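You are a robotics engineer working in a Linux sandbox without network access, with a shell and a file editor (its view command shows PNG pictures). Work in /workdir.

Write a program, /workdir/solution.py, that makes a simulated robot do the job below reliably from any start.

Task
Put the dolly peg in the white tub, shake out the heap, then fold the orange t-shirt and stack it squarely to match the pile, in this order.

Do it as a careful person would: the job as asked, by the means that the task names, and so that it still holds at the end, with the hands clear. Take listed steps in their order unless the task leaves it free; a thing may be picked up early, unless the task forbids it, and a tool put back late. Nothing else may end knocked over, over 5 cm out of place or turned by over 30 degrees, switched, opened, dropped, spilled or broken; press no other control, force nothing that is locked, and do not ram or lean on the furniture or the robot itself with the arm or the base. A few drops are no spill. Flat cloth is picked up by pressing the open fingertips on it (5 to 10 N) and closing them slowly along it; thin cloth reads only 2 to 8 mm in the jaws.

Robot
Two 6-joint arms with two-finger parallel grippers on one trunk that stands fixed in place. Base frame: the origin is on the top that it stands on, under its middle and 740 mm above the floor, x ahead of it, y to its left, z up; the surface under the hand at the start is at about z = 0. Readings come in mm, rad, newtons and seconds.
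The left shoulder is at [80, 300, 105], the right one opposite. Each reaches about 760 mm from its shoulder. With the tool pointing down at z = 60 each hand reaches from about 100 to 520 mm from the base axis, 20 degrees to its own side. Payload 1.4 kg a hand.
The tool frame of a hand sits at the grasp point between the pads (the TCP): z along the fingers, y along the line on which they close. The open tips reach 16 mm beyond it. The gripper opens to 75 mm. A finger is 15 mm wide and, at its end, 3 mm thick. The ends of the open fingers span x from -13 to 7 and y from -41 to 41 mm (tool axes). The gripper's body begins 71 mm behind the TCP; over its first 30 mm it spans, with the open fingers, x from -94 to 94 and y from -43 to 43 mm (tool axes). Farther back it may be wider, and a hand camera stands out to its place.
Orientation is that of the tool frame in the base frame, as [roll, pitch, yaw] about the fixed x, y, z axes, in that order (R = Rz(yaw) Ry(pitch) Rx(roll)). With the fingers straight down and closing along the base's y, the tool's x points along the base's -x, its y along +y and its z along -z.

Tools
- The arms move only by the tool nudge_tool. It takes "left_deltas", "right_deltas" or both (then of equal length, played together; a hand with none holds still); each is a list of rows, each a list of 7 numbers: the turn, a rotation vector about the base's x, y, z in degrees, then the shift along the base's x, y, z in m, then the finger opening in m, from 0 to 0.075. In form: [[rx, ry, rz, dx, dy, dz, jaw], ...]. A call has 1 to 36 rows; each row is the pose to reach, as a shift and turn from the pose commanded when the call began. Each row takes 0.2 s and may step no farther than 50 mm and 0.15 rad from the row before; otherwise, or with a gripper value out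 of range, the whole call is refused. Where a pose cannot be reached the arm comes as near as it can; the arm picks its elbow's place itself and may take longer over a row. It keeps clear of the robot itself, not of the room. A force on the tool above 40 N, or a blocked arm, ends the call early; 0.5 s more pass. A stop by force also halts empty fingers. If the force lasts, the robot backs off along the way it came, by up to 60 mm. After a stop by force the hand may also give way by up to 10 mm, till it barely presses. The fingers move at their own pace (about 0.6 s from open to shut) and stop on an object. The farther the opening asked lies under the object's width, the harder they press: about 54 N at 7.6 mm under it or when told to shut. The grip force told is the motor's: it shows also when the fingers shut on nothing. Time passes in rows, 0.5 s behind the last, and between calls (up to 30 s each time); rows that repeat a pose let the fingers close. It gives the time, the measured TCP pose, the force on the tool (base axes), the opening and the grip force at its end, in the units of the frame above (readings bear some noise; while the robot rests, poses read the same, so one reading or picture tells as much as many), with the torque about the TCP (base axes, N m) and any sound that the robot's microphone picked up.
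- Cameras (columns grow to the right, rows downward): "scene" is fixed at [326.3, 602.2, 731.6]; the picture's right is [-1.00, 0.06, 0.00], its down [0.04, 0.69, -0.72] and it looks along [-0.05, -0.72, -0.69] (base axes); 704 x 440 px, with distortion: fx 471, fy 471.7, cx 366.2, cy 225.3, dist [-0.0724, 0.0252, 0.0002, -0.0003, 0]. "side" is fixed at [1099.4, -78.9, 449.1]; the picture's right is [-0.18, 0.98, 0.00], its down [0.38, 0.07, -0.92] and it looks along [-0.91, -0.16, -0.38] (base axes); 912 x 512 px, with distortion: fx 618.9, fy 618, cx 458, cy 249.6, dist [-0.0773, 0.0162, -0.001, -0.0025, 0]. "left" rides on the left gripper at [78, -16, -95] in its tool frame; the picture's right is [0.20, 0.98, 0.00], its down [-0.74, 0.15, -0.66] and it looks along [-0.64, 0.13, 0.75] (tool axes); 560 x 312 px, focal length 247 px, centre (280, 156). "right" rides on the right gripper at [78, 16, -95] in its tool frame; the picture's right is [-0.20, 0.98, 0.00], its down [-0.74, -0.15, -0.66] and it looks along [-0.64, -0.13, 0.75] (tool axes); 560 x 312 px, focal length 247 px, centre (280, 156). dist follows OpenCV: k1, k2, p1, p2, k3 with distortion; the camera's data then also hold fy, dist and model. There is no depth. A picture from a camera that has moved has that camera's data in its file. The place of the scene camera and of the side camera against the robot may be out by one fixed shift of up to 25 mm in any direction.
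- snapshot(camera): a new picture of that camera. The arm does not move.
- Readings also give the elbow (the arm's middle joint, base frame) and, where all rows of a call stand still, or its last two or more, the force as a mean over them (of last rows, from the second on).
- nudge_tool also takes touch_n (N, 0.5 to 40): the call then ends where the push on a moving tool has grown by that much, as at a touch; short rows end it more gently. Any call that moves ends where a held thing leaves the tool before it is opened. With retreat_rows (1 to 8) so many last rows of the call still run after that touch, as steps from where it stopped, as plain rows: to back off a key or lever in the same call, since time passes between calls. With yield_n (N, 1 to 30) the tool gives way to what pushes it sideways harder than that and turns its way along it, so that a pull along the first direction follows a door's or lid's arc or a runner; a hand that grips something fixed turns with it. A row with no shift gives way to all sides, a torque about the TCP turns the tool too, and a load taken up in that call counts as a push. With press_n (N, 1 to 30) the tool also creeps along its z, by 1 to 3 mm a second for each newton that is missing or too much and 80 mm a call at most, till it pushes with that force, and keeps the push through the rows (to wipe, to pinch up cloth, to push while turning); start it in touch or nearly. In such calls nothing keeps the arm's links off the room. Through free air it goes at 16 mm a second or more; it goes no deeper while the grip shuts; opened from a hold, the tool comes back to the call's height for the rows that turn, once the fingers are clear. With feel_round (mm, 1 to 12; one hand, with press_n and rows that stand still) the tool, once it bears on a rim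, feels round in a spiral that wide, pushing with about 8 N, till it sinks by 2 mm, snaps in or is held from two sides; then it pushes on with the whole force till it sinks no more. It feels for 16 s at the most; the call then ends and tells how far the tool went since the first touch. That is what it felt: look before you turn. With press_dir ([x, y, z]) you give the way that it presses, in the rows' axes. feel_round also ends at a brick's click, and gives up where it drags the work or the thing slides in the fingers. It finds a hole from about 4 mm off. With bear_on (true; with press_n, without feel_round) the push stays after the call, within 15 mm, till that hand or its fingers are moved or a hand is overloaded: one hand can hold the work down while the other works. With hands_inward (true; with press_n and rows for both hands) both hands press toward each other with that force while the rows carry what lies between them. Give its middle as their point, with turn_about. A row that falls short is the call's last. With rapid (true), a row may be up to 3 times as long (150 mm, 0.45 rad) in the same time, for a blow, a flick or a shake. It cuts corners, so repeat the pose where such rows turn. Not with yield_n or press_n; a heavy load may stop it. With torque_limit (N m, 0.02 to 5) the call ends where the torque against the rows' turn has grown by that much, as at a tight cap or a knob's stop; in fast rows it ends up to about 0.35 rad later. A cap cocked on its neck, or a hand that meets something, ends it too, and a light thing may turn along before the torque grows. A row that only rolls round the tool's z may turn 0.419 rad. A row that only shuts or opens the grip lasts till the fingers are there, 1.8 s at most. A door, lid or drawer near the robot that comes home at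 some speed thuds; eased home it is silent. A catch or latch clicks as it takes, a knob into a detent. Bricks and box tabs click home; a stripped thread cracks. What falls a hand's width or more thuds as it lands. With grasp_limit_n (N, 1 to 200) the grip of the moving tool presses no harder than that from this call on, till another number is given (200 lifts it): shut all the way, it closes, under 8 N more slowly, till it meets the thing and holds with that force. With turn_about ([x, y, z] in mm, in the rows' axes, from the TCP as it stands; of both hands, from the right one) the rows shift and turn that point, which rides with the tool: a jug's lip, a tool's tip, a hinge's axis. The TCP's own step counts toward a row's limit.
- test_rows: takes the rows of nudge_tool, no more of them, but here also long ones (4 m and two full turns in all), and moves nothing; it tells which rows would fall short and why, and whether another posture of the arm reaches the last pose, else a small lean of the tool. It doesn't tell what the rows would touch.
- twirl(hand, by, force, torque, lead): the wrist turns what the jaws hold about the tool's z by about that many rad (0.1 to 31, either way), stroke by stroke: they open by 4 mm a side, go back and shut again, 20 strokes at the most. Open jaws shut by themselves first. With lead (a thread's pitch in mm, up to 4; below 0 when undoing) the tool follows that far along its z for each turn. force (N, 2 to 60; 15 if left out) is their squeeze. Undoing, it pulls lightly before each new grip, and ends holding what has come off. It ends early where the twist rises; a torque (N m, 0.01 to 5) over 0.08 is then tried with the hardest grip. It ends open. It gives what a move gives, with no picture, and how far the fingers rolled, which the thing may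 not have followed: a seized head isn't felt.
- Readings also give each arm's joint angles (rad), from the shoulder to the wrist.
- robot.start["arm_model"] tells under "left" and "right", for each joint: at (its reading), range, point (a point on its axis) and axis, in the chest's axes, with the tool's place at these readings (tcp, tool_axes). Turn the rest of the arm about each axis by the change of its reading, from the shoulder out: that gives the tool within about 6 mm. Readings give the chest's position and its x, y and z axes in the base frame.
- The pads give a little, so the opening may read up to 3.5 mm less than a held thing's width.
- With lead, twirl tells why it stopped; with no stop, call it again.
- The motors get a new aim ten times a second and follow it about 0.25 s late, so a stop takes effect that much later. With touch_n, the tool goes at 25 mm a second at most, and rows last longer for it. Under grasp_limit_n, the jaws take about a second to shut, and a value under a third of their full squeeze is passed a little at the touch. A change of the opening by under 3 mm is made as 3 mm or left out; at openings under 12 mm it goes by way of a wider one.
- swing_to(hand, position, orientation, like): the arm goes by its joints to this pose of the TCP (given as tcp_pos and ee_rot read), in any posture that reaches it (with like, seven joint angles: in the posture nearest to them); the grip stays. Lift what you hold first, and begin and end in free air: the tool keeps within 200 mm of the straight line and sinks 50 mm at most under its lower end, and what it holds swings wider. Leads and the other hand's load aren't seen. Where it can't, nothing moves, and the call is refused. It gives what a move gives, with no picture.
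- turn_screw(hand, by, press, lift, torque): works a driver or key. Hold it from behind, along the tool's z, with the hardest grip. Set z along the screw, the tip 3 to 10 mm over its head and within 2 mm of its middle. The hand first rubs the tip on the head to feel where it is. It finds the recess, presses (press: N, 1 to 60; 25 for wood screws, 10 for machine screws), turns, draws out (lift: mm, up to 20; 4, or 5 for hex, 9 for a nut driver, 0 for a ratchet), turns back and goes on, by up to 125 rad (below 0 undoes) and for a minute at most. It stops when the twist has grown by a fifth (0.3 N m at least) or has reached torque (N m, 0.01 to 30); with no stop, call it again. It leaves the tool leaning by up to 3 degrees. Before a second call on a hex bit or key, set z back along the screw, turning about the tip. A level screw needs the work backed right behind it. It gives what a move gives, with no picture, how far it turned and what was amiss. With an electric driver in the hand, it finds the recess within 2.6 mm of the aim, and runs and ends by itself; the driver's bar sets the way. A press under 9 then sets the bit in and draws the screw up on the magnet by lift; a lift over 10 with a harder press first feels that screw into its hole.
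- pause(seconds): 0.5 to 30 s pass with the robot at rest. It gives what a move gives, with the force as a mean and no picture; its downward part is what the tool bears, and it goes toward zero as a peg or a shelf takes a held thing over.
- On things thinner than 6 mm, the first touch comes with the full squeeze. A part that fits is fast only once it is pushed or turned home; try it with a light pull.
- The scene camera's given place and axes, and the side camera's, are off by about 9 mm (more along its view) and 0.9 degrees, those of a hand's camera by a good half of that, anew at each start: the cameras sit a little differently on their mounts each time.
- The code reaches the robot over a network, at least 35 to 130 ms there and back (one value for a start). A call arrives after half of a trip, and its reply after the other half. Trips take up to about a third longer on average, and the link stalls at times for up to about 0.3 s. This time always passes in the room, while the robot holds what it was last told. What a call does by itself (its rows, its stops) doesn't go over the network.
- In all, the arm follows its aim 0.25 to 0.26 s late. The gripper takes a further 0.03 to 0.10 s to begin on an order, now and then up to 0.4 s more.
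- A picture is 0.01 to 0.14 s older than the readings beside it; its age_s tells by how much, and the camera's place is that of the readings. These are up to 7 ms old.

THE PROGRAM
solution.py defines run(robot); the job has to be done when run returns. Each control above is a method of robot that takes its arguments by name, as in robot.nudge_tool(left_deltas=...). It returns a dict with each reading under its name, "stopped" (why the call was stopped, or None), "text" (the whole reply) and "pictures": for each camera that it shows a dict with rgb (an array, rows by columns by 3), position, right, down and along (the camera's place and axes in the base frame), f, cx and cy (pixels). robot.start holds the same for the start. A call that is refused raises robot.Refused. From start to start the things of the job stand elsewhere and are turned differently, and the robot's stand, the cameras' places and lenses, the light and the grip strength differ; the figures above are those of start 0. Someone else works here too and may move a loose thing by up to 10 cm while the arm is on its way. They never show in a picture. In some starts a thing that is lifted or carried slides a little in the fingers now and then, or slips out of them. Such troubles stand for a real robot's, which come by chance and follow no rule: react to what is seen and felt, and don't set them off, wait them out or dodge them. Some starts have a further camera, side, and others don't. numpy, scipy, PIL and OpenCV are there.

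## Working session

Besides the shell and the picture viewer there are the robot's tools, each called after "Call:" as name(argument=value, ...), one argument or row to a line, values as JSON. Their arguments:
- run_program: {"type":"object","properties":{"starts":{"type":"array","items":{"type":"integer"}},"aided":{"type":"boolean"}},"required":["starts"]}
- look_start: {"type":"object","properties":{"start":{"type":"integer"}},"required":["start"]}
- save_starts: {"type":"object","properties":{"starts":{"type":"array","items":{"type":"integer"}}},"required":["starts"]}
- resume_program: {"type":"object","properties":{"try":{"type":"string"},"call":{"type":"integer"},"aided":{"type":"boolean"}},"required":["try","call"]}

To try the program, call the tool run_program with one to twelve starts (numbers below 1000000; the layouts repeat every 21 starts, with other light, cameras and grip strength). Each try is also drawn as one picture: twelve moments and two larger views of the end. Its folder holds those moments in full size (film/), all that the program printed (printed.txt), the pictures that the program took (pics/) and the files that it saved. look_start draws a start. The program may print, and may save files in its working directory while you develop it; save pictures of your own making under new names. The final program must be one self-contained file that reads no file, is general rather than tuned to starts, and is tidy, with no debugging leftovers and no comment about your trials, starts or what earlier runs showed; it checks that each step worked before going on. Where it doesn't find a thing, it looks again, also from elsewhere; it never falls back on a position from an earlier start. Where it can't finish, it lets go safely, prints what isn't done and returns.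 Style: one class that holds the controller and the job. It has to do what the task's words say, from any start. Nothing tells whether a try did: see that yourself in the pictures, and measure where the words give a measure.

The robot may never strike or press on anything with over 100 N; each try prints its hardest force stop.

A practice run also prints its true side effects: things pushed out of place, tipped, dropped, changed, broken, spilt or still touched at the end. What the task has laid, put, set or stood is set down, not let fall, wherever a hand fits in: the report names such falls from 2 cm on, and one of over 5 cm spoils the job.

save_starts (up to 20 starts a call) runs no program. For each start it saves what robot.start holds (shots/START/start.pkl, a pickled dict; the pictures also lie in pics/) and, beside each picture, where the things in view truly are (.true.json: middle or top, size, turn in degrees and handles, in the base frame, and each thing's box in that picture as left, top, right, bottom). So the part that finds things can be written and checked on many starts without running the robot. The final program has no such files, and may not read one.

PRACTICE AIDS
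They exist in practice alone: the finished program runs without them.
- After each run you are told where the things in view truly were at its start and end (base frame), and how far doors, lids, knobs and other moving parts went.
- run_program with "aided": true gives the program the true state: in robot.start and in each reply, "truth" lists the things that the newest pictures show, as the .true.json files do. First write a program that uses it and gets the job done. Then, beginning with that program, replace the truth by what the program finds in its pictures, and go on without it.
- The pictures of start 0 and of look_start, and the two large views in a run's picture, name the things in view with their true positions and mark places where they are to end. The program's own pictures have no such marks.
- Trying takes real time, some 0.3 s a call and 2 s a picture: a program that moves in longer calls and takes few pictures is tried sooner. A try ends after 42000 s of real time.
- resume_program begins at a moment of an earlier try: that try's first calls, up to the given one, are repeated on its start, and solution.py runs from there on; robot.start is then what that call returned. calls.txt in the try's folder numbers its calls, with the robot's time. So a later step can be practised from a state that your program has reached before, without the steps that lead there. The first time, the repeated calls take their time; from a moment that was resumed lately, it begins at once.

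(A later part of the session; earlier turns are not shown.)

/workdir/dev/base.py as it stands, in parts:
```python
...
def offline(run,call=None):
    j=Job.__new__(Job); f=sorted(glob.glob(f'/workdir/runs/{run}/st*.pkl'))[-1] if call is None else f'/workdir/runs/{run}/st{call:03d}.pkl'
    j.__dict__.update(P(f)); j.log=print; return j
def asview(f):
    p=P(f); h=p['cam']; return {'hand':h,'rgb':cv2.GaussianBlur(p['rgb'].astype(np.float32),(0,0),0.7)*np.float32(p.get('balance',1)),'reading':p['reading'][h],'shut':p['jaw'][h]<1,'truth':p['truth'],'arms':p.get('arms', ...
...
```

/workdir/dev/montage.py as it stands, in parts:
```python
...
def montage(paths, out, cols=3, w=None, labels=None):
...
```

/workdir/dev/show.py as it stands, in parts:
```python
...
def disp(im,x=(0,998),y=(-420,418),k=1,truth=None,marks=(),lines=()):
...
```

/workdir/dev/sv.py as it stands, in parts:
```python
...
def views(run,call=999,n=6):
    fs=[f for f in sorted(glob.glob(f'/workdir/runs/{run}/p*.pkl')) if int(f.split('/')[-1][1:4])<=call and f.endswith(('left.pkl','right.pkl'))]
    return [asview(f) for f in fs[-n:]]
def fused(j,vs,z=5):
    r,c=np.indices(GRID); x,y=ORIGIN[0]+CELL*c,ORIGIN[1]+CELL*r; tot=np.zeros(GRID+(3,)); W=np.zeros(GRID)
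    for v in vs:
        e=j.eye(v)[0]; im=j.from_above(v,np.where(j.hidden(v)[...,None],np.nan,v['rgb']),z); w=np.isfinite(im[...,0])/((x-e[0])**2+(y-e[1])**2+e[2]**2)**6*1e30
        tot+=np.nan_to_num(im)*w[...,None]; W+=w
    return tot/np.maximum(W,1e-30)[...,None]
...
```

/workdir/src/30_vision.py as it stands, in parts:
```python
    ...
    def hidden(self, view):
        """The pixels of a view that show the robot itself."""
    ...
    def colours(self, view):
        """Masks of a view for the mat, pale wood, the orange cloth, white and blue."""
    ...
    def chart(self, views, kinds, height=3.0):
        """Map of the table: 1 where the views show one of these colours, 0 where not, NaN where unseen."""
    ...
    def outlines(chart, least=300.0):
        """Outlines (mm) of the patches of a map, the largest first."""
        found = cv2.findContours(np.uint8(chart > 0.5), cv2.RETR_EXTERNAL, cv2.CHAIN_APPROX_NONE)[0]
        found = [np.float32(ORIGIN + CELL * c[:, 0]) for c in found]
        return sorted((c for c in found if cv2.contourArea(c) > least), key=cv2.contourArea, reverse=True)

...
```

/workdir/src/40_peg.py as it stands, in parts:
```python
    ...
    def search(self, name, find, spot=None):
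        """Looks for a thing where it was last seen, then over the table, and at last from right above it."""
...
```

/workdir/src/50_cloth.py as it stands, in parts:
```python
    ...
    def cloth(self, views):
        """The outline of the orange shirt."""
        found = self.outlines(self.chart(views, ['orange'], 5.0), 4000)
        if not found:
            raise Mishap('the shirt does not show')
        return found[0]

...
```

Call:
run_program(
  starts=[64,65,66,68,71,72,73,74,75,77,80,82],
  aided=true,
)

```text
start 64: the program ran to its end; ended at 654 s after 466 calls; force stops 0; side effects: none; picture: runs/058_start64/film.png
truly, at the start (base frame, mm): dolly peg middle [451.0, -272.0, 9.0], turned 3.0 degrees; dolly tub top [538.0, -276.0, 4.0], turned 2.0 degrees; orange t-shirt middle [236.0, -197.0, 32.0], its own corners (two of the hem, then the upper outer ends) [[240.0, -276.0, 1.0], [231.0, -204.0, 1.0], [334.0, -148.0, 1.0], [159.0, -252.0, 1.0]], the middle of its top edge [258.0, -113.0, 5.0], 21% lying open; white tub middle [538.0, -276.0, 23.0], turned 2.0 degrees; folded blue t-shirt middle [761.0, -186.0, 31.0], turned 28.0 degrees; folded white t-shirt middle [773.0, -184.0, 10.0], turned 25.0 degrees
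truly, at the end (base frame, mm): dolly peg middle [541.0, -273.0, 13.0], turned 1.0 degrees; dolly tub top [538.0, -276.0, 4.0], turned 2.0 degrees; orange t-shirt middle [394.0, 61.0, 7.0], its own corners (two of the hem, then the upper outer ends) [[179.0, -61.0, 5.0], [192.0, 157.0, 17.0], [511.0, 154.0, 19.0], [495.0, -52.0, 1.0]], the middle of its top edge [589.0, 79.0, 2.0], 69% lying open
k=17,seq=[(24,1),(24,0),(6,1),(6,0)],redo=0
390 the cloth is not in the fingers
409 a move was cut short
429 a move was cut short
Stopped: dev time
458 None
Not done: shake out, fold and stack the shirt

start 65: the program ran to its end; ended at 274 s after 220 calls; force stops 0; side effects: star tee on the floor; picture: runs/058_start65/film.png
truly, at the start (base frame, mm): dolly peg middle [447.0, -257.0, 9.0], turned -1.0 degrees; dolly tub top [536.0, -271.0, 4.0], turned 1.0 degrees; orange t-shirt middle [254.0, -203.0, 32.0], its own corners (two of the hem, then the upper outer ends) [[250.0, -124.0, 1.0], [259.0, -196.0, 1.0], [156.0, -252.0, 1.0], [331.0, -148.0, 1.0]], the middle of its top edge [232.0, -287.0, 5.0], 21% lying open; white tub middle [536.0, -271.0, 23.0], turned 1.0 degrees; folded blue t-shirt middle [763.0, -242.0, 31.0], turned 20.0 degrees; folded white t-shirt middle [769.0, -239.0, 10.0], turned 17.0 degrees
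truly, at the end (base frame, mm): dolly peg middle [538.0, -274.0, 13.0], turned 0.0 degrees; dolly tub top [536.0, -271.0, 4.0], turned 1.0 degrees
k=26,seq=[(24,0),(24,1),(6,0),(24,0)],redo=0
Stopped: the shirt was not found
203 None
Not done: shake out, fold and stack the shirt

start 66: the program ran to its end; ended at 419 s after 330 calls; force stops 0; side effects: tee pile was pushed out of place; dolly tub was pushed out of place; picture: runs/058_start66/film.png
truly, at the start (base frame, mm): dolly peg middle [444.0, -224.0, 9.0], turned 10.0 degrees; dolly tub top [545.0, -240.0, 4.0], turned -1.0 degrees; orange t-shirt middle [254.0, -203.0, 32.0], its own corners (two of the hem, then the upper outer ends) [[250.0, -124.0, 1.0], [259.0, -196.0, 1.0], [156.0, -252.0, 1.0], [331.0, -148.0, 1.0]], the middle of its top edge [232.0, -287.0, 5.0], 21% lying open; white tub middle [545.0, -240.0, 23.0], turned -1.0 degrees; folded blue t-shirt middle [812.0, -163.0, 31.0], turned 30.0 degrees
truly, at the end (base frame, mm): dolly peg middle [221.0, -354.0, 13.0], turned -89.0 degrees; dolly tub top [218.0, -348.0, 4.0], turned -89.0 degrees; orange t-shirt middle [423.0, -189.0, 53.0], its own corners (two of the hem, then the upper outer ends) [[381.0, -96.0, 43.0], [432.0, -103.0, 43.0], [396.0, -153.0, 44.0], [461.0, -166.0, 52.0]], the middle of its top edge [400.0, -78.0, 45.0], 29% lying open; white tub middle [218.0, -348.0, 23.0], turned -89.0 degrees; folded blue t-shirt middle [415.0, -183.0, 31.0], turned 6.0 degrees; folded white t-shirt middle [422.0, -181.0, 10.0], turned 4.0 degrees
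k=17,seq=[(24,0),(24,1),(6,0),(24,0)],redo=0
misfit 11

start 68: the program ran to its end; ended at 108 s after 105 calls; force stops 0; side effects: none; picture: runs/058_start68/film.png
truly, at the start (base frame, mm): dolly peg middle [454.0, -317.0, 9.0], turned 17.0 degrees; dolly tub top [552.0, -258.0, 4.0], turned -1.0 degrees; orange t-shirt middle [254.0, -203.0, 32.0], its own corners (two of the hem, then the upper outer ends) [[250.0, -124.0, 1.0], [259.0, -196.0, 1.0], [156.0, -252.0, 1.0], [331.0, -148.0, 1.0]], the middle of its top edge [232.0, -287.0, 5.0], 21% lying open; white tub middle [552.0, -258.0, 23.0], turned -1.0 degrees; folded blue t-shirt middle [797.0, -202.0, 31.0], turned -3.0 degrees; folded white t-shirt middle [808.0, -204.0, 10.0], turned -6.0 degrees
truly, at the end (base frame, mm): dolly peg middle [555.0, -257.0, 13.0], turned -1.0 degrees; dolly tub top [552.0, -258.0, 4.0], turned -1.0 degrees; orange t-shirt middle [254.0, -203.0, 32.0], its own corners (two of the hem, then the upper outer ends) [[250.0, -124.0, 1.0], [259.0, -196.0, 1.0], [156.0, -252.0, 1.0], [331.0, -148.0, 1.0]], the middle of its top edge [232.0, -287.0, 5.0], 21% lying open
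k=26,seq=[(24,1),(24,0),(6,1),(6,0)],redo=0
Stopped: the pile was not found
99 None
Not done: shake out, fold and stack the shirt

start 71: the program ran to its end; ended at 930 s after 619 calls; force stops 0; side effects: dolly tub was pushed out of place; picture: runs/058_start71/film.png
truly, at the start (base frame, mm): dolly peg middle [446.0, -225.0, 9.0], turned 15.0 degrees; dolly tub top [552.0, -299.0, 4.0], turned -3.0 degrees; orange t-shirt middle [254.0, -203.0, 32.0], its own corners (two of the hem, then the upper outer ends) [[250.0, -124.0, 1.0], [259.0, -196.0, 1.0], [156.0, -252.0, 1.0], [331.0, -148.0, 1.0]], the middle of its top edge [232.0, -287.0, 5.0], 21% lying open; white tub middle [552.0, -299.0, 23.0], turned -3.0 degrees; folded blue t-shirt middle [770.0, -216.0, 31.0], turned 27.0 degrees; folded white t-shirt middle [781.0, -214.0, 10.0], turned 24.0 degrees
truly, at the end (base frame, mm): dolly peg middle [219.0, -349.0, 13.0], turned -92.0 degrees; dolly tub top [221.0, -343.0, 4.0], turned -90.0 degrees; orange t-shirt middle [364.0, 46.0, 5.0], its own corners (two of the hem, then the upper outer ends) [[202.0, 178.0, 23.0], [178.0, -117.0, 17.0], [476.0, -182.0, 11.0], [451.0, 241.0, 1.0]], the middle of its top edge [557.0, 57.0, 2.0], 88% lying open; white tub middle [221.0, -343.0, 23.0], turned -90.0 degrees
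k=17,seq=[(24,1),(24,0),(6,1),(6,0)],redo=1
misfit 12
322 None
340 None
flat again

start 72: the program ran to its end; ended at 974 s after 706 calls; force stops 0; side effects: dolly tub was pushed out of place; picture: runs/058_start72/film.png
truly, at the start (base frame, mm): dolly peg middle [439.0, -282.0, 9.0], turned 26.0 degrees; dolly tub top [551.0, -314.0, 4.0], turned -8.0 degrees; orange t-shirt middle [236.0, -197.0, 32.0], its own corners (two of the hem, then the upper outer ends) [[240.0, -276.0, 1.0], [231.0, -204.0, 1.0], [334.0, -148.0, 1.0], [159.0, -252.0, 1.0]], the middle of its top edge [258.0, -113.0, 5.0], 21% lying open; white tub middle [551.0, -314.0, 23.0], turned -8.0 degrees; brass thumb nut middle [446.0, 336.0, -185.0], turned -180.0 degrees; brass thumb nut middle [500.0, 336.0, -185.0], turned -180.0 degrees; brass thumb nut middle [554.0, 336.0, -185.0], turned -180.0 degrees; fretwork board middle [527.0, 228.0, -190.0], turned 180.0 degrees; brass thumb nut middle [608.0, 336.0, -185.0], turned -180.0 degrees; folded blue t-shirt middle [774.0, -156.0, 31.0], turned -19.0 degrees; folded white t-shirt middle [779.0, -161.0, 10.0], turned -22.0 degrees
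truly, at the end (base frame, mm): dolly peg middle [224.0, -350.0, 13.0], turned -89.0 degrees; dolly tub top [229.0, -344.0, 4.0], turned -90.0 degrees; orange t-shirt middle [353.0, 95.0, 5.0], its own corners (two of the hem, then the upper outer ends) [[202.0, 189.0, 27.0], [209.0, -101.0, 14.0], [505.0, -19.0, 18.0], [458.0, 264.0, 14.0]], the middle of its top edge [543.0, 132.0, 2.0], 83% lying open; white tub middle [229.0, -344.0, 23.0], turned -90.0 degrees
k=17,seq=[(24,0),(6,0),(24,1),(36,0)],redo=1
misfit 11
382 None
400 None
522 the shirt does not show
flat again

start 73: the program ran to its end; ended at 1057 s after 738 calls; force stops 0; side effects: dolly tub was pushed out of place; picture: runs/058_start73/film.png
truly, at the start (base frame, mm): dolly peg middle [438.0, -308.0, 9.0], turned 5.0 degrees; dolly tub top [544.0, -263.0, 4.0], turned 9.0 degrees; orange t-shirt middle [254.0, -203.0, 32.0], its own corners (two of the hem, then the upper outer ends) [[250.0, -124.0, 1.0], [259.0, -196.0, 1.0], [156.0, -252.0, 1.0], [331.0, -148.0, 1.0]], the middle of its top edge [232.0, -287.0, 5.0], 21% lying open; white tub middle [544.0, -263.0, 23.0], turned 9.0 degrees; folded blue t-shirt middle [730.0, -194.0, 31.0], turned 8.0 degrees; folded white t-shirt middle [733.0, -192.0, 10.0], turned 5.0 degrees
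truly, at the end (base frame, mm): dolly peg middle [229.0, -347.0, 13.0], turned -93.0 degrees; dolly tub top [232.0, -344.0, 4.0], turned -90.0 degrees; orange t-shirt middle [361.0, 39.0, 4.0], its own corners (two of the hem, then the upper outer ends) [[168.0, 219.0, 17.0], [167.0, -93.0, 16.0], [462.0, -199.0, 7.0], [504.0, 241.0, 7.0]], the middle of its top edge [554.0, 31.0, 2.0], 93% lying open; white tub middle [232.0, -344.0, 23.0], turned -90.0 degrees
k=17,seq=[(24,0),(24,1),(6,0),(24,0)],redo=1
misfit 19
360 None
flat again

start 74: the program ran to its end; ended at 870 s after 615 calls; force stops 0; side effects: dolly tub was pushed out of place; picture: runs/058_start74/film.png
truly, at the start (base frame, mm): dolly peg middle [450.0, -237.0, 9.0], turned 7.0 degrees; dolly tub top [557.0, -298.0, 4.0], turned 8.0 degrees; orange t-shirt middle [236.0, -197.0, 32.0], its own corners (two of the hem, then the upper outer ends) [[240.0, -276.0, 1.0], [231.0, -204.0, 1.0], [334.0, -148.0, 1.0], [159.0, -252.0, 1.0]], the middle of its top edge [258.0, -113.0, 5.0], 21% lying open; white tub middle [557.0, -298.0, 23.0], turned 8.0 degrees; folded blue t-shirt middle [777.0, -220.0, 31.0], turned 28.0 degrees; folded white t-shirt middle [788.0, -218.0, 10.0], turned 25.0 degrees
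truly, at the end (base frame, mm): dolly peg middle [243.0, -346.0, 13.0], turned -91.0 degrees; dolly tub top [238.0, -344.0, 4.0], turned -90.0 degrees; orange t-shirt middle [380.0, 41.0, 6.0], its own corners (two of the hem, then the upper outer ends) [[206.0, 179.0, 6.0], [227.0, -132.0, 13.0], [500.0, -166.0, 15.0], [495.0, 238.0, 1.0]], the middle of its top edge [567.0, 48.0, 2.0], 83% lying open; white tub middle [238.0, -344.0, 23.0], turned -90.0 degrees
k=26,seq=[(24,0),(24,1),(6,0),(24,0)],redo=1
misfit 29
380 None
flat again

start 75: the program ran to its end; ended at 1102 s after 757 calls; force stops 0; side effects: dolly tub was pushed out of place; picture: runs/058_start75/film.png
truly, at the start (base frame, mm): dolly peg middle [434.0, -232.0, 9.0], turned -15.0 degrees; dolly tub top [554.0, -295.0, 4.0], turned -9.0 degrees; orange t-shirt middle [236.0, -197.0, 32.0], its own corners (two of the hem, then the upper outer ends) [[240.0, -276.0, 1.0], [231.0, -204.0, 1.0], [334.0, -148.0, 1.0], [159.0, -252.0, 1.0]], the middle of its top edge [258.0, -113.0, 5.0], 21% lying open; white tub middle [554.0, -295.0, 23.0], turned -9.0 degrees; round pocket frame middle [312.0, 218.0, -180.0], turned -180.0 degrees; green glass wedge middle [167.0, 312.0, -183.0], turned 96.0 degrees; folded blue t-shirt middle [762.0, -174.0, 31.0], turned 11.0 degrees; folded white t-shirt middle [764.0, -172.0, 10.0], turned 9.0 degrees; red glass wedge middle [97.0, 312.0, -183.0], turned -76.0 degrees; slab glass board middle [97.0, 228.0, -196.0], turned 180.0 degrees
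truly, at the end (base frame, mm): dolly peg middle [234.0, -348.0, 13.0], turned 88.0 degrees; dolly tub top [236.0, -341.0, 4.0], turned -90.0 degrees; orange t-shirt middle [354.0, 46.0, 5.0], its own corners (two of the hem, then the upper outer ends) [[213.0, 216.0, 9.0], [231.0, -88.0, 17.0], [451.0, -178.0, 8.0], [484.0, 202.0, 21.0]], the middle of its top edge [543.0, 45.0, 2.0], 83% lying open; white tub middle [236.0, -341.0, 23.0], turned -90.0 degrees
k=26,seq=[(24,0),(6,0),(24,1),(36,0)],redo=1
misfit 15
423 None
441 None
458 None
flat again

start 77: the program ran to its end; ended at 444 s after 325 calls; force stops 0; side effects: tee pile was pushed out of place; dolly tub was pushed out of place; picture: runs/058_start77/film.png
truly, at the start (base frame, mm): dolly peg middle [434.0, -286.0, 9.0], turned -8.0 degrees; dolly tub top [550.0, -284.0, 4.0], turned -8.0 degrees; orange t-shirt middle [254.0, -203.0, 32.0], its own corners (two of the hem, then the upper outer ends) [[250.0, -124.0, 1.0], [259.0, -196.0, 1.0], [156.0, -252.0, 1.0], [331.0, -148.0, 1.0]], the middle of its top edge [232.0, -287.0, 5.0], 21% lying open; white tub middle [550.0, -284.0, 23.0], turned -8.0 degrees; folded blue t-shirt middle [776.0, -214.0, 31.0], turned 8.0 degrees; folded white t-shirt middle [780.0, -212.0, 10.0], turned 5.0 degrees
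truly, at the end (base frame, mm): dolly peg middle [236.0, -349.0, 13.0], turned -91.0 degrees; dolly tub top [242.0, -345.0, 4.0], turned -90.0 degrees; orange t-shirt middle [462.0, -198.0, 54.0], its own corners (two of the hem, then the upper outer ends) [[438.0, -109.0, 51.0], [462.0, -145.0, 51.0], [447.0, -186.0, 43.0], [464.0, -135.0, 56.0]], the middle of its top edge [447.0, -76.0, 46.0], 32% lying open; white tub middle [242.0, -345.0, 23.0], turned -90.0 degrees; folded blue t-shirt middle [458.0, -177.0, 31.0], turned 2.0 degrees; folded white t-shirt middle [468.0, -177.0, 10.0], turned 0.0 degrees
k=26,seq=[(24,0),(6,0),(24,1),(36,0)],redo=0
misfit 14

start 80: the program ran to its end; ended at 506 s after 366 calls; force stops 0; side effects: tee pile was pushed out of place; dolly tub was pushed out of place; picture: runs/058_start80/film.png
truly, at the start (base frame, mm): dolly peg middle [458.0, -271.0, 9.0], turned 7.0 degrees; dolly tub top [545.0, -275.0, 4.0], turned 1.0 degrees; orange t-shirt middle [236.0, -197.0, 32.0], its own corners (two of the hem, then the upper outer ends) [[240.0, -276.0, 1.0], [231.0, -204.0, 1.0], [334.0, -148.0, 1.0], [159.0, -252.0, 1.0]], the middle of its top edge [258.0, -113.0, 5.0], 21% lying open; white tub middle [545.0, -275.0, 23.0], turned 1.0 degrees; folded blue t-shirt middle [748.0, -221.0, 31.0], turned 20.0 degrees; folded white t-shirt middle [753.0, -218.0, 10.0], turned 17.0 degrees
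truly, at the end (base frame, mm): dolly peg middle [252.0, -349.0, 13.0], turned -93.0 degrees; dolly tub top [247.0, -347.0, 4.0], turned -90.0 degrees; orange t-shirt middle [454.0, -195.0, 55.0], its own corners (two of the hem, then the upper outer ends) [[425.0, -103.0, 43.0], [461.0, -137.0, 45.0], [435.0, -205.0, 47.0], [479.0, -134.0, 57.0]], the middle of its top edge [439.0, -81.0, 46.0], 29% lying open; white tub middle [247.0, -347.0, 23.0], turned -90.0 degrees; folded blue t-shirt middle [441.0, -176.0, 31.0], turned 4.0 degrees; folded white t-shirt middle [450.0, -174.0, 10.0], turned 1.0 degrees
k=17,seq=[(24,0),(6,0),(24,1),(36,0)],redo=0
misfit 11

start 82: the program ran to its end; ended at 1095 s after 748 calls; force stops 0; side effects: dolly tub was pushed out of place; picture: runs/058_start82/film.png
truly, at the start (base frame, mm): dolly peg middle [450.0, -277.0, 9.0], turned 3.0 degrees; dolly tub top [542.0, -281.0, 4.0], turned -7.0 degrees; orange t-shirt middle [254.0, -203.0, 32.0], its own corners (two of the hem, then the upper outer ends) [[250.0, -124.0, 1.0], [259.0, -196.0, 1.0], [156.0, -252.0, 1.0], [331.0, -148.0, 1.0]], the middle of its top edge [232.0, -287.0, 5.0], 21% lying open; white tub middle [542.0, -281.0, 23.0], turned -7.0 degrees; folded blue t-shirt middle [756.0, -229.0, 31.0], turned -7.0 degrees; folded white t-shirt middle [770.0, -232.0, 10.0], turned -9.0 degrees
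truly, at the end (base frame, mm): dolly peg middle [232.0, -352.0, 13.0], turned -92.0 degrees; dolly tub top [231.0, -347.0, 4.0], turned -90.0 degrees; orange t-shirt middle [318.0, 76.0, 6.0], its own corners (two of the hem, then the upper outer ends) [[265.0, 161.0, 23.0], [230.0, -101.0, 19.0], [464.0, -124.0, 5.0], [389.0, 295.0, 11.0]], the middle of its top edge [488.0, 121.0, 2.0], 73% lying open; white tub middle [231.0, -347.0, 23.0], turned -90.0 degrees
k=26,seq=[(24,1),(24,0),(6,1),(6,0)],redo=1
misfit 3
332 None
350 None
Stopped: dev time
741 None
Not done: shake out, fold and stack the shirt
```

```bash
cd /workdir; grep -v -E 'travel|snapshot' runs/058_start65/log.txt | awk '/HOME/{n=1} n' | cut -c1-200 | head -75
```

```text
HOME (770,-236) 112 (222,188)
LOOK 84 flatten
    own (250,-124,1) (259,-196,1) (156,-252,1) (331,-148,1) neck (232,-287,5) open 0.21 top 111.0 box (210,-301,2) (354,-133,4) (306,-102,3) (137,-251,8)
[86] take_heap<flatten t=88/110  |r (226,-369,340) e(-7,4,4) F(0,1,-3) w=0.0
[87] pinch<take_heap t=94/124  |l (336,-138,82) e(-2,2,11) F(-3,5,0) w=75.0
    refind left (354,-132) (-13,-2)
[89] pinch<take_heap t=96/160  |l (323,-140,64) e(-2,3,14) F(0,-1,2) w=40.0
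[90] pinch<take_heap t=97/209  |l (323,-144,24) e(5,-6,26) F(1,-1,9) w=40.0
[91] pinch<take_heap t=98/232  |l (324,-145,26) e(5,-6,23) F(-2,5,3) w=40.0
[92] pinch<take_heap t=105/437  |l (324,-146,24) e(5,-8,22) F(0,3,4) w=5.3
[93] pinch<take_heap t=106/471  |l (326,-144,31) e(0,-2,-10) F(3,-8,0) w=5.1
[94] take_heap<flatten t=108/518  |l (385,44,59) e(1,4,-7) F(3,-3,1) w=4.9
[95] take_heap<flatten t=110/567  |r (340,-215,303) e(1,-2,-3) F(-1,0,1) w=0.0
[97] pinch<take_heap t=114/652  |r (275,-167,66) e(0,1,-3) F(0,1,2) w=75.0
    refind right (270,-176) (5,2)
[99] pinch<take_heap t=116/688  |r (280,-165,49) e(1,1,-1) F(0,1,1) w=40.1
[100] pinch<take_heap t=117/726  |r (276,-169,18) e(8,4,9) F(0,1,6) w=40.1
[101] pinch<take_heap t=118/746  |r (276,-169,18) e(8,4,9) F(-2,2,11) w=40.1
[102] pinch<take_heap t=121/814  |r (275,-169,18) e(7,4,9) F(0,2,11) w=3.1
[103] pinch<take_heap t=122/834  |r (281,-165,42) e(1,1,3) F(0,1,-1) w=3.1
[104] hang<hang t=124/895  |l (310,178,442) e(-10,7,8) F(-2,0,-3) w=3.1 |r (323,-82,440) e(1,1,7) F(-1,-2,-4) w=3.1
[105] stretch<hang t=125/914  |l (312,187,442) e(-8,2,8) F(1,-1,3) w=3.1 |r (323,-95,431) e(1,2,-3) F(2,2,5) w=3.1
[106] stretch<hang t=126/931  |l (314,199,441) e(-6,2,8) F(1,-1,4) w=3.1 |r (321,-111,430) e(-1,-1,-3) F(1,1,4) w=3.1
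[107] stretch<hang t=127/952  |l (316,208,431) e(-4,-2,-2) F(1,-2,4) w=3.1 |r (318,-123,432) e(-5,0,-1) F(0,1,5) w=3.1
[108] stretch<hang t=128/972  |l (316,222,431) e(-3,-2,-3) F(0,-2,-4) w=3.1 |r (321,-136,430) e(-1,0,-4) F(0,2,5) w=3.1
[109] stretch<hang t=129/987  |l (318,237,432) e(-2,1,-2) F(-2,-2,-6) w=3.1 |r (321,-149,428) e(-1,0,-5) F(2,1,2) w=3.1
[110] stretch<hang t=130/1002  |l (312,247,430) e(-8,-2,-4) F(-1,-1,3) w=3.1 |r (318,-162,429) e(-4,0,-4) F(1,1,5) w=3.1
[111] stretch<hang t=131/1021  |l (320,260,427) e(0,-2,-6) F(-1,-3,-5) w=3.1 |r (320,-173,429) e(-2,2,-4) F(-1,3,-4) w=3.1
[112] stretch<hang t=132/1038  |l (314,269,432) e(-6,-6,-1) F(0,-2,4) w=3.1 |r (317,-183,430) e(-5,4,-3) F(0,2,4) w=3.1
[113] stretch<hang t=132/1052  |l (319,280,431) e(0,-9,-3) F(1,-5,-5) w=3.1 |r (321,-192,431) e(-1,9,-3) F(-1,5,-5) w=3.1
[114] shake<hang t=135/1093  |l (318,281,431) e(-2,-7,-3) F(0,-1,-5) w=3.1 |r (325,-190,429) e(3,11,-4) F(-2,4,-4) w=3.1
HUNG 114 shake_out 472
[115] unwind<shake_out t=137/1126  |l (382,121,480) e(6,-2,-14) F(-2,1,-7) w=3.1 |r (357,-99,150) e(7,8,-2) F(0,1,1) w=3.1
[116] unwind<shake_out t=140/1180  |l (377,122,480) e(1,0,-14) F(-2,-1,-9) w=3.1 |r (357,-100,148) e(6,8,-3) F(2,2,3) w=3.1
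[117] unwind<shake_out t=142/1217  |r (365,-56,492) e(-11,6,-2) F(0,-2,-4) w=3.1 |l (348,169,150) e(-3,3,-1) F(0,1,2) w=2.7
[118] unwind<shake_out t=146/1254  |r (375,-57,485) e(-1,6,-10) F(-3,0,-7) w=3.1 |l (348,169,152) e(-3,2,1) F(-3,2,-2) w=2.7
[119] shake_out<flatten t=147/1287  |l (300,278,438) e(-17,-2,4) F(-3,-2,-3) w=2.7 |r (313,-189,432) e(-6,5,-2) F(-1,4,4) w=3.1
[120] shake<shake_out t=150/1336  |l (320,273,435) e(2,-7,1) F(0,-3,-4) w=2.7 |r (320,-186,431) e(0,8,-3) F(-2,2,-5) w=3.1
[121] shake_out<flatten t=155/1440  |l (221,248,25) e(5,-8,5) F(2,-1,3) w=2.7 |r (221,-217,22) e(5,9,2) F(1,1,1) w=2.9
RELEASE 121 shake_out
[123] release<release t=156/1467  |l (219,248,23) e(3,-7,3) F(2,1,1) w=45.1 |r (224,-220,21) e(8,5,1) F(2,0,1) w=44.5
[124] release<release t=157/1483  |l (218,249,86) e(2,-6,1) F(0,0,-2) w=45.1 |r (220,-222,85) e(4,4,0) F(0,-1,-2) w=44.5
[125] rise<withdraw t=158/1484  |l (215,254,173) e(-1,-2,3) F(-1,2,-3) w=45.1 |r (221,-227,173) e(5,-1,3) F(0,-1,-2) w=44.5
LOOK 134 flatten
    own (476,207,2) (478,-110,2) (227,-187,1) (239,237,14) neck (326,22,6) open 0.65 top 33.0 box (224,-194,1) (478,-110,2) (476,207,2) (230,252,13)
[136] pinch<take_hem t=171/1498  |l (452,204,67) e(0,1,-4) F(-2,0,0) w=75.0 |r (464,-98,65) e(-1,0,-6) F(-2,-2,1) w=75.0
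    refind left (466,212) (-5,-5)
    refind right (480,-106) (-1,0)
[139] pinch<take_hem t=172/1500  |l (448,198,45) e(1,1,-5) F(4,-1,1) w=30.3 |r (467,-96,52) e(2,1,2) F(3,0,2) w=29.9
[140] pinch<take_hem t=174/1516  |l (447,197,20) e(8,-2,14) F(2,-1,9) w=30.3 |r (464,-97,19) e(7,5,16) F(2,1,10) w=29.9
[141] pinch<take_hem t=175/1528  |l (447,197,21) e(8,-2,14) F(0,1,8) w=30.3 |r (465,-97,20) e(7,5,17) F(2,0,10) w=29.9
[142] pinch<take_hem t=187/1711  |l (445,198,21) e(5,-1,13) F(-2,0,7) w=2.6 |r (465,-97,19) e(8,4,16) F(-1,-1,7) w=2.6
[143] pinch<take_hem t=187/1725  |l (442,197,32) e(-6,0,-8) F(0,1,-1) w=2.6 |r (466,-98,39) e(1,0,-1) F(-1,0,-1) w=2.4
[144] hang<hang t=190/1769 stopped in row 6 (right hand): the held thing left the tool; the commanded pose is now the measured one |l (390,172,355) e(0,0,0) F(0,1,-1) w=2.6 |r (397,-81,360) e(0,0,0) F
     > stopped in row 6 (right hand): the held thing left the tool; the commanded pose is now the measured one
[145] hang<hang t=192/1791  |l (313,181,460) e(-6,2,-3) F(1,0,-4) w=2.6 |r (323,-89,468) e(2,3,6) F(1,-1,-1) w=0.7
[146] stretch<hang t=193/1808  |l (313,193,460) e(-6,0,-2) F(1,-1,-1) w=2.6 |r (324,-103,460) e(2,2,-2) F(1,1,2) w=0.7
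[147] stretch<hang t=194/1826  |l (309,206,461) e(-10,0,-1) F(-1,-1,-5) w=2.6 |r (322,-116,458) e(0,2,-4) F(0,2,2) w=0.7
[148] stretch<hang t=195/1845  |l (315,218,457) e(-4,0,-6) F(1,-2,5) w=2.6 |r (323,-130,463) e(1,1,1) F(1,1,4) w=0.7
[149] stretch<hang t=196/1862  |l (320,233,456) e(1,1,-6) F(-1,-2,-6) w=2.6 |r (319,-145,468) e(-3,-1,6) F(0,1,2) w=0.7
[150] stretch<hang t=197/1880  |l (313,244,459) e(-6,-1,-3) F(0,-2,4) w=2.6 |r (320,-156,460) e(-2,1,-2) F(2,1,5) w=0.7
[151] stretch<hang t=198/1895  |l (321,260,455) e(2,2,-7) F(-1,-2,-6) w=2.4 |r (322,-171,463) e(0,-1,1) F(-2,2,-4) w=0.7
[152] stretch<hang t=198/1910  |l (314,271,456) e(-5,1,-6) F(1,0,2) w=2.4 |r (323,-185,460) e(1,-2,-2) F(1,0,4) w=0.7
[153] stretch<hang t=199/1921  |l (322,287,454) e(3,4,-9) F(-1,-3,-5) w=2.4 |r (324,-197,460) e(2,-1,-2) F(-1,3,-6) w=0.7
[154] stretch<hang t=200/1932  |l (315,295,460) e(-4,-1,-2) F(1,0,4) w=2.4 |r (319,-210,463) e(-3,-1,1) F(1,0,5) w=0.7
[155] stretch<hang t=202/1944  |l (322,311,454) e(3,2,-8) F(0,-3,-6) w=2.4 |r (326,-223,459) e(5,-1,-3) F(0,2,-6) w=0.7
[156] stretch<hang t=202/1956  |l (315,321,456) e(-4,-1,-6) F(0,0,3) w=2.4 |r (319,-235,459) e(-3,0,-3) F(1,1,4) w=0.7
[157] stretch<hang t=203/1967  |l (318,337,458) e(-1,1,-4) F(0,0,1) w=2.6 |r (324,-249,464) e(2,-1,2) F(2,0,3) w=0.7
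[158] stretch<hang t=204/1978  |l (320,350,454) e(0,2,-8) F(1,-1,2) w=2.4 |r (322,-261,463) e(0,0,1) F(1,-1,5) w=0.7
[159] stretch<hang t=205/1988  |l (321,364,455) e(2,3,-7) F(0,0,1) w=2.4 |r (320,-272,464) e(-2,2,2) F(0,1,2) w=0.7
[160] stretch<hang t=206/2000  |l (323,379,454) e(4,5,-9) F(2,1,4) w=2.4 |r (321,-286,459) e(-1,1,-3) F(2,0,2) w=0.7
[161] stretch<hang t=207/2012  |l (322,391,453) e(3,4,-10) F(0,0,3) w=2.4 |r (322,-300,462) e(0,0,0) F(0,0,0) w=0.7
[162] shake<hang t=210/2045  |l (322,397,460) e(3,10,-2) F(-1,0,-3) w=2.4 |r (328,-306,456) e(6,-6,-6) F(0,0,-3) w=0.7
HUNG 162 spread 665
[163] spread<flatten t=217/2143  |l (194,386,25) e(9,4,2) F(4,0,3) w=2.4 |r (181,-294,20) e(-5,-2,-3) F(-1,-2,1) w=0.7
```

View /workdir/runs/058_start65/film.png

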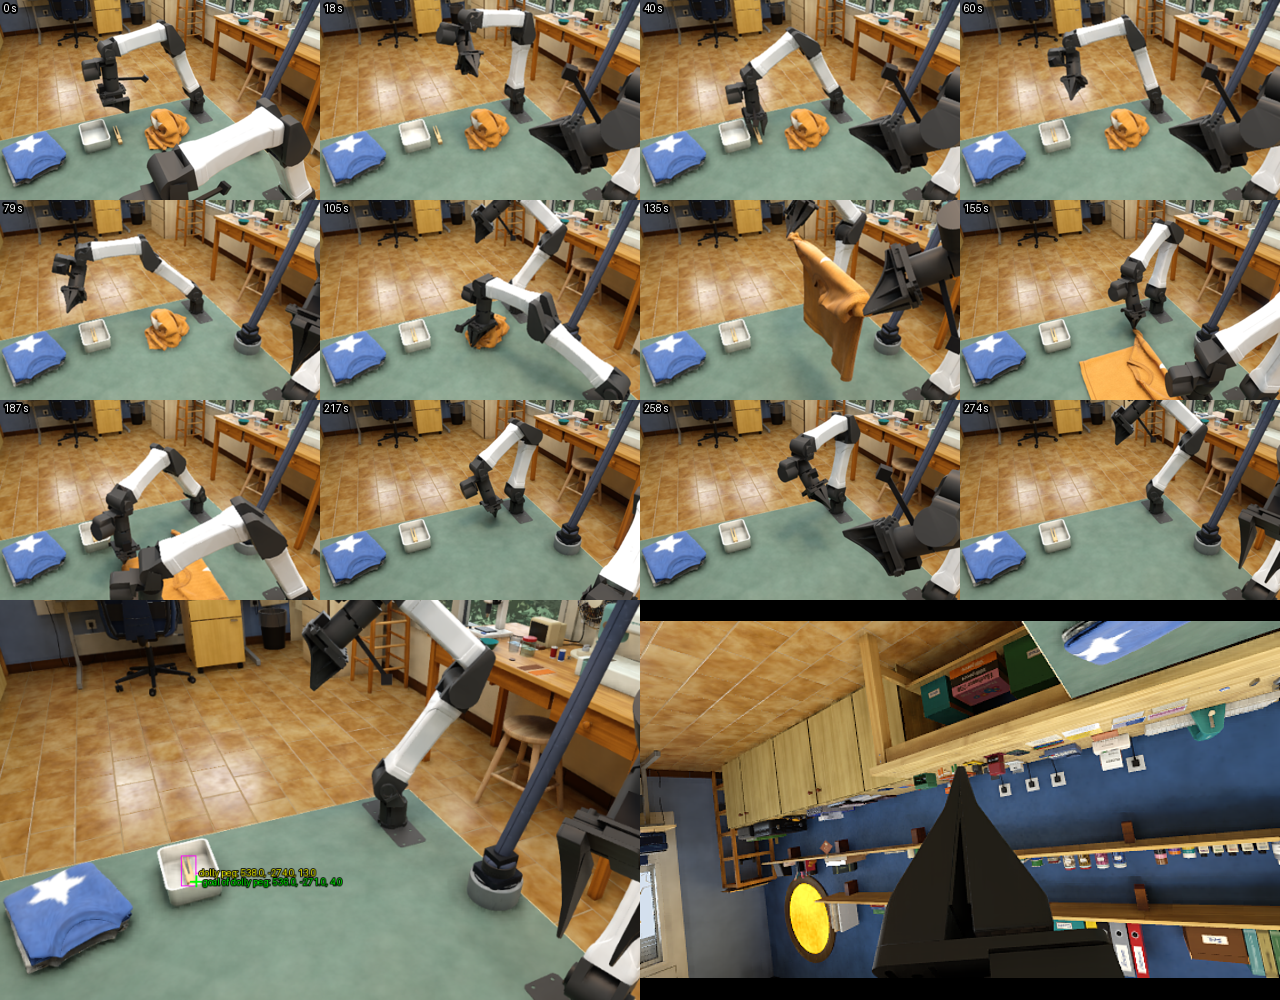

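```bash
cd /workdir; python - <<'EOF'
import glob,re,collections
H=collections.Counter(); low=collections.defaultdict(list)
for f in sorted(glob.glob('runs/0[45]*/log.txt')):
    L=open(f).read().split('\n')
    for i,l in enumerate(L):
        if re.match(r'\[\d+\] (stretch|shake|hang|unwind|lay_on|halve|spread)',l):
            for h,w in re.findall(r'\|(.) [^|]*w=([\d.]+)',l):
                w=float(w)
                if w<3: H[round(w*5)/5]+=1
                if w<1.6: low[(f.split('/')[1],h)].append(w)
print(sorted(H.items()))
for k,v in low.items(): print(k,len(v),min(v),max(v))
print('--- left the tool')
for f in sorted(glob.glob('runs/0[45]*/log.txt')):
    L=[l for l in open(f).read().split('\n') if l.startswith(('[','MISHAP'))]
    for i,l in enumerate(L):
        if 'left the tool' in l: print(f.split('/')[1],l.split()[1],re.search(r'row \d+ \(\w+',l)[0],[re.findall(r'\|(.) [^|]*w=([\d.]+)',m) or m[:30] for m in L[i-1:i+2]])
EOF
```

```text
[(0.8, 22), (1.2, 6), (1.4, 7), (1.6, 29), (1.8, 50), (2.0, 231), (2.2, 148), (2.4, 588), (2.6, 276), (2.8, 955)]
('042_start0', 'r') 7 1.4 1.4
('042_start9', 'r') 6 1.5 1.5
('055_start15', 'l') 6 1.1 1.1
('058_start65', 'r') 20 0.7 0.7
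('058_start82', 'l') 2 0.8 0.8
--- left the tool
042_start10 pinch<take_tips row 2 (right [[('l', '40.2'), ('r', '39.5')], [('l', '12.2'), ('r', '14.4')], [('l', '12.2'), ('r', '12.2')]]
042_start10 pinch<take_tips row 1 (right [[('l', '12.2'), ('r', '12.2')], [('l', '7.4'), ('r', '6.6')], [('l', '7.7'), ('r', '8.3')]]
049_start14 pinch<take_heap row 2 (right [[('r', '39.8')], [('r', '12.6')], [('r', '12.6')]]
049_start19 pinch<take_heap row 1 (right [[('r', '40.0')], [('r', '27.0')], [('r', '26.8')]]
049_start5 pinch<take_heap row 1 (right [[('r', '39.6')], [('r', '25.6')], [('r', '25.2')]]
055_start17 pinch<unstack row 2 (right [[('r', '45.2')], [('r', '14.1')], [('r', '14.1')]]
056_start1 carry_tub<carry_tub row 6 (right [[('r', '2.9')], [('r', '0.0')], [('r', '29.9')]]
057_start55 pinch<take_heap row 1 (right [[('r', '39.9')], [('r', '25.6')], [('r', '25.6')]]
057_start58 pinch<take_heap row 2 (right [[('r', '39.8')], [('r', '13.9')], [('r', '13.6')]]
058_start65 hang<hang row 6 (right [[('l', '2.6'), ('r', '2.4')], [('l', '2.6'), ('r', '0.7')], [('l', '2.6'), ('r', '0.7')]]
058_start73 pinch<take_hem row 2 (right [[('l', '30.5'), ('r', '30.0')], [('l', '9.0'), ('r', '10.0')], [('l', '9.0'), ('r', '10.0')]]
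058_start82 spread<flatten row 10 (left [[('l', '2.1'), ('r', '4.0')], [('l', '0.8'), ('r', '4.0')], [('l', '0.8'), ('r', '4.0')]]
```

```bash
cd /workdir; tail -50 runs/058_start68/log.txt | grep -E '^\[' | cut -c1-120 | head -24; python - <<'EOF'
import sys; sys.path.insert(0,'/workdir/dev')
from sv import *
r='058_start68'; j=offline(r); fs=sorted(glob.glob(f'runs/{r}/p*_right.pkl'))[-14:]; ims=[];labs=[]
print(j.balance)
for f in fs:
    v=asview(f); o=j.outlines(j.chart([v],['blue'],34),3000)
    c=j.colours(v); a=np.uint8(np.clip(v['rgb'],0,255))[...,::-1].copy()
    if c['blue'].sum()>1500:
        print(f[-14:],[ (I(j.box(x)['centre']),round(j.box(x)['length']),round(j.box(x)['width']),cv2.contourArea(x)) for x in o])
        b=a.copy(); b[c['blue']]=(255,0,255); b[c['white']]=(0,255,255); b[j.hidden(v)]//=3; ims+=[a,b]; labs+=[f[-14:],'']
montage([cv2.resize(i,None,fx=.7,fy=.7) for i in ims[:16]],'view/a.png',4,None,labs[:16])
EOF
```

```text
[44] touch_down<take_peg t=43/53  |r (462,-317,16) e(1,-1,8) F(2,-1,8) w=36.5
[45] take_peg<put_peg_in_tub t=43/54  |r (460,-317,18) e(-1,0,-1) F(-2,1,-2) w=36.5
[46] take_peg<put_peg_in_tub t=46/57  |r (457,-316,19) e(-4,1,0) F(0,0,0) w=16.1
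[47] rise<take_peg t=47/58  |r (467,-318,107) e(7,-2,-3) F(-1,-1,-1) w=16.1
[48] rise<withdraw t=48/60  |r (463,-318,171) e(2,-1,1) F(-1,0,0) w=16.1
[49] travel<look_down t=50/63  |r (606,-294,220) e(0,-2,0) F(-7,2,-3) w=16.1
[51] travel<look_down t=52/66  |r (478,-230,195) e(-2,0,-6) F(6,-1,1) w=16.1
[53] put_peg_in_tub<f t=53/70  |r (550,-246,152) e(-9,7,2) F(-8,0,-3) w=16.1
[54] put_peg_in_tub<f t=54/72  |r (554,-253,96) e(-5,0,1) F(0,0,1) w=16.1
[55] settle<put_peg_in_tub t=55/73  |r (559,-252,93) e(0,1,-2) F(5,-1,1) w=16.1
[56] touch_down<put_peg_in_tub t=57/76  |r (560,-253,23) e(1,0,4) F(5,0,2) w=16.1
[57] set_jaws<put_peg_in_tub t=59/78  |r (560,-254,23) e(1,-1,4) F(0,0,0) w=30.1
[58] rise<put_peg_in_tub t=60/80  |r (562,-253,179) e(3,0,9) F(-2,0,0) w=30.1
[59] put_peg_in_tub<f t=61/81  |r (556,-252,181) e(-3,1,11) F(-5,0,-3) w=0.0
[60] travel<look_down t=63/82  |r (611,-298,215) e(3,-5,-5) F(4,-2,2) w=0.0
[62] travel<look_down t=65/84  |r (479,-230,196) e(-2,1,-5) F(6,-2,2) w=0.0
[64] travel<look_down t=67/86  |r (608,-295,225) e(0,-2,5) F(-6,0,-3) w=0.0
[66] travel<look_down t=69/88  |r (479,-230,194) e(-2,0,-7) F(5,-2,2) w=0.0
[68] travel<look_down t=71/91  |r (558,-291,217) e(3,-1,-3) F(0,0,-2) w=0.0
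[70] travel<look_down t=73/93  |r (431,-235,200) e(0,0,-4) F(4,-2,1) w=0.0
[72] travel<look_down t=75/95  |r (609,-291,222) e(2,-1,1) F(-5,1,-3) w=0.0
[74] travel<look_down t=77/97  |r (480,-230,193) e(-1,-2,-7) F(5,-1,0) w=0.0
[76] travel<look_down t=79/99  |r (558,-289,216) e(2,1,-4) F(1,1,-1) w=0.0
[78] travel<look_down t=81/101  |r (428,-234,198) e(-3,1,-5) F(4,-2,1) w=0.0
{'left': array([0.78, 0.84, 0.86], dtype=float32), 'right': array([0.79, 0.84, 0.9 ], dtype=float32)}
p073_right.pkl [('(739,-242)', 110, 85, 5956.0), ('(840,-261)', 101, 81, 4002.0)]
p077_right.pkl [('(800,-246)', 187, 126, 14474.0)]
p081_right.pkl [('(838,-171)', 255, 158, 23464.0)]
p085_right.pkl [('(804,-221)', 180, 161, 14242.0)]
p087_right.pkl [('(757,-211)', 183, 87, 8854.0)]
p089_right.pkl [('(791,-115)', 198, 91, 10064.0)]
p091_right.pkl [('(778,-182)', 195, 135, 15926.0)]
p093_right.pkl [('(796,-217)', 188, 172, 23382.0)]
```

View /workdir/view/a.png

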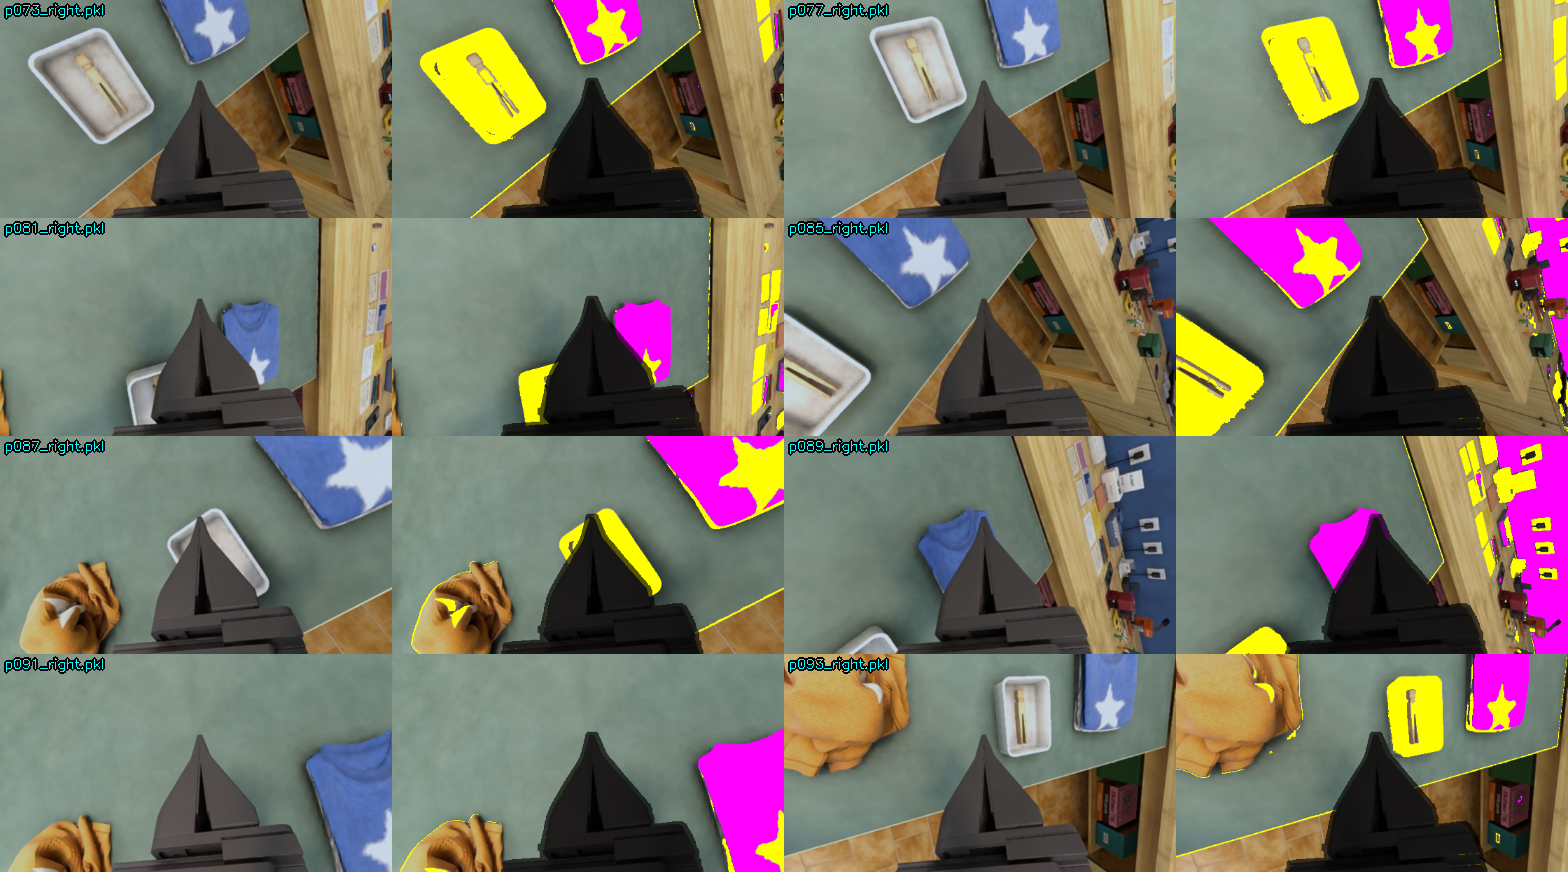

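```bash
cd /workdir; cat > dev/seq.py <<'EOF'
"""seq.py RUN_start [from]: every look of flatten with what followed"""
import sys; sys.path.insert(0,'/workdir/dev')
from sv import *
import re
ims=[];labs=[]
for a in sys.argv[1:]:
    r,first=(a.split(':')+['0'])[:2]; L=open(f'/workdir/runs/{r}/log.txt').read().split('\n')
    idx=[i for i,l in enumerate(L) if l.startswith('LOOK') and int(l.split()[1])>int(first)]
    for i,k in zip(idx,idx[1:]+[len(L)]):
        c=int(L[i].split()[1]); S=L[i:k]; vs=views(r,c,6); j=offline(r,c)
        tips=[np.array(eval(re.findall(r'\([-\d,]+\)',l)[0]),float)+eval(re.findall(r'\([-\d,]+\)',l)[1]) for l in S if l.startswith('    refind')]
        what=[l.split(None,2)[2] for l in S if l.startswith(('HUNG','RELEASE'))]+[l[7:40] for l in S if l.startswith('MISHAP')]+[l[:60] for l in S if l.startswith('MEASURE')]
        w=[re.findall(r'w=([\d.]+)',l) for l in S if re.match(r'\[\d+\] (hang|halve)',l)][:1]
        try: area=cv2.contourArea(j.cloth(vs))
        except Exception: area=0
        print(r,c,int(area),what,w,[l[-80:] for l in S if l.startswith('     >')][:2])
        ims.append(disp(fused(j,vs),(100,680),(-300,380),float(os.environ.get('S',.75)),None,tips)); labs.append(f'{r[-2:]}:{c}')
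montage(ims,'/workdir/view/a.png',min(len(ims),6),None,labs)
EOF
python dev/seq.py 058_start64 058_start82:400
```

```text
058_start64 92 28712 ['shake_out 520', 'shake_out'] [['2.9', '2.9']] []
058_start64 142 103564 ['spread 352', 'spread'] [['2.6', '2.9']] []
058_start64 171 131698 ['spread 352', 'spread', 'MEASURE None 131698.0'] [['3.5', '3.2']] []
058_start64 200 85782 ['spread 331', 'spread'] [['1.9', '4.5']] []
058_start64 228 114920 ['spread 349', 'spread', 'MEASURE None 114920.0'] [['4.2', '3.2']] []
058_start64 257 113936 ['spread 350', 'spread', 'MEASURE None 113936.0'] [['2.9', '3.5']] []
058_start64 286 115944 ['shake_out 410', 'shake_out', 'MEASURE None 115944.0'] [['4.5', '3.8']] []
058_start64 319 105204 ['spread 328', 'spread'] [['4.2', '2.2']] []
058_start64 347 119090 ['shake_out 512', 'shake_out', 'MEASURE None 119090.0'] [['3.8', '3.8']] []
058_start64 381 88624 ['put_down', 'the cloth is not in the fingers'] [] []
058_start64 404 90268 ['put_down', 'a move was cut short'] [] [': row 8 (row 8: the arm would meet the other arm; short by 5.0 mm and 0.175 rad)', '     > stops so far: 1']
058_start64 427 90300 ['put_down', 'a move was cut short'] [] ['ow 14 (row 14: the arm would meet the other arm; short by 17.0 mm and 0.227 rad)', 'ow 14 (row 14: the arm would meet the other arm; short by 20.0 mm and 0.035 rad)']
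058_start64 443 90198 ['spread 249', 'spread', 'put_down', 'None'] [['2.6', '2.6']] ['     > stops so far: 1', '     > stops so far: 1']
058_start82 453 39210 ['shake_out 441', 'shake_out'] [['5.2', '2.3']] []
058_start82 498 95064 ['shake_out 520', 'shake_out'] [['3.6', '2.9']] []
058_start82 532 94934 ['shake_out 490', 'shake_out'] [['4.0', '4.2']] []
058_start82 566 110520 ['spread 331', 'spread'] [['3.8', '3.1']] []
058_start82 594 139342 ['spread 345', 'spread', 'MEASURE None 139342.0'] [['3.4', '3.6']] []
058_start82 623 87048 ['spread 329', 'spread'] [['2.1', '4.0']] [' hand): the held thing left the tool; the commanded pose is now the measured one']
058_start82 654 66170 ['shake_out 483', 'shake_out', 'MEASURE None 66170.0'] [['2.3', '3.8']] []
058_start82 689 69452 ['shake_out 342', 'shake_out'] [['3.4', '3.1']] []
058_start82 723 104158 ['spread 321', 'spread', 'put_down', 'None'] [['4.2', '3.1']] []
```

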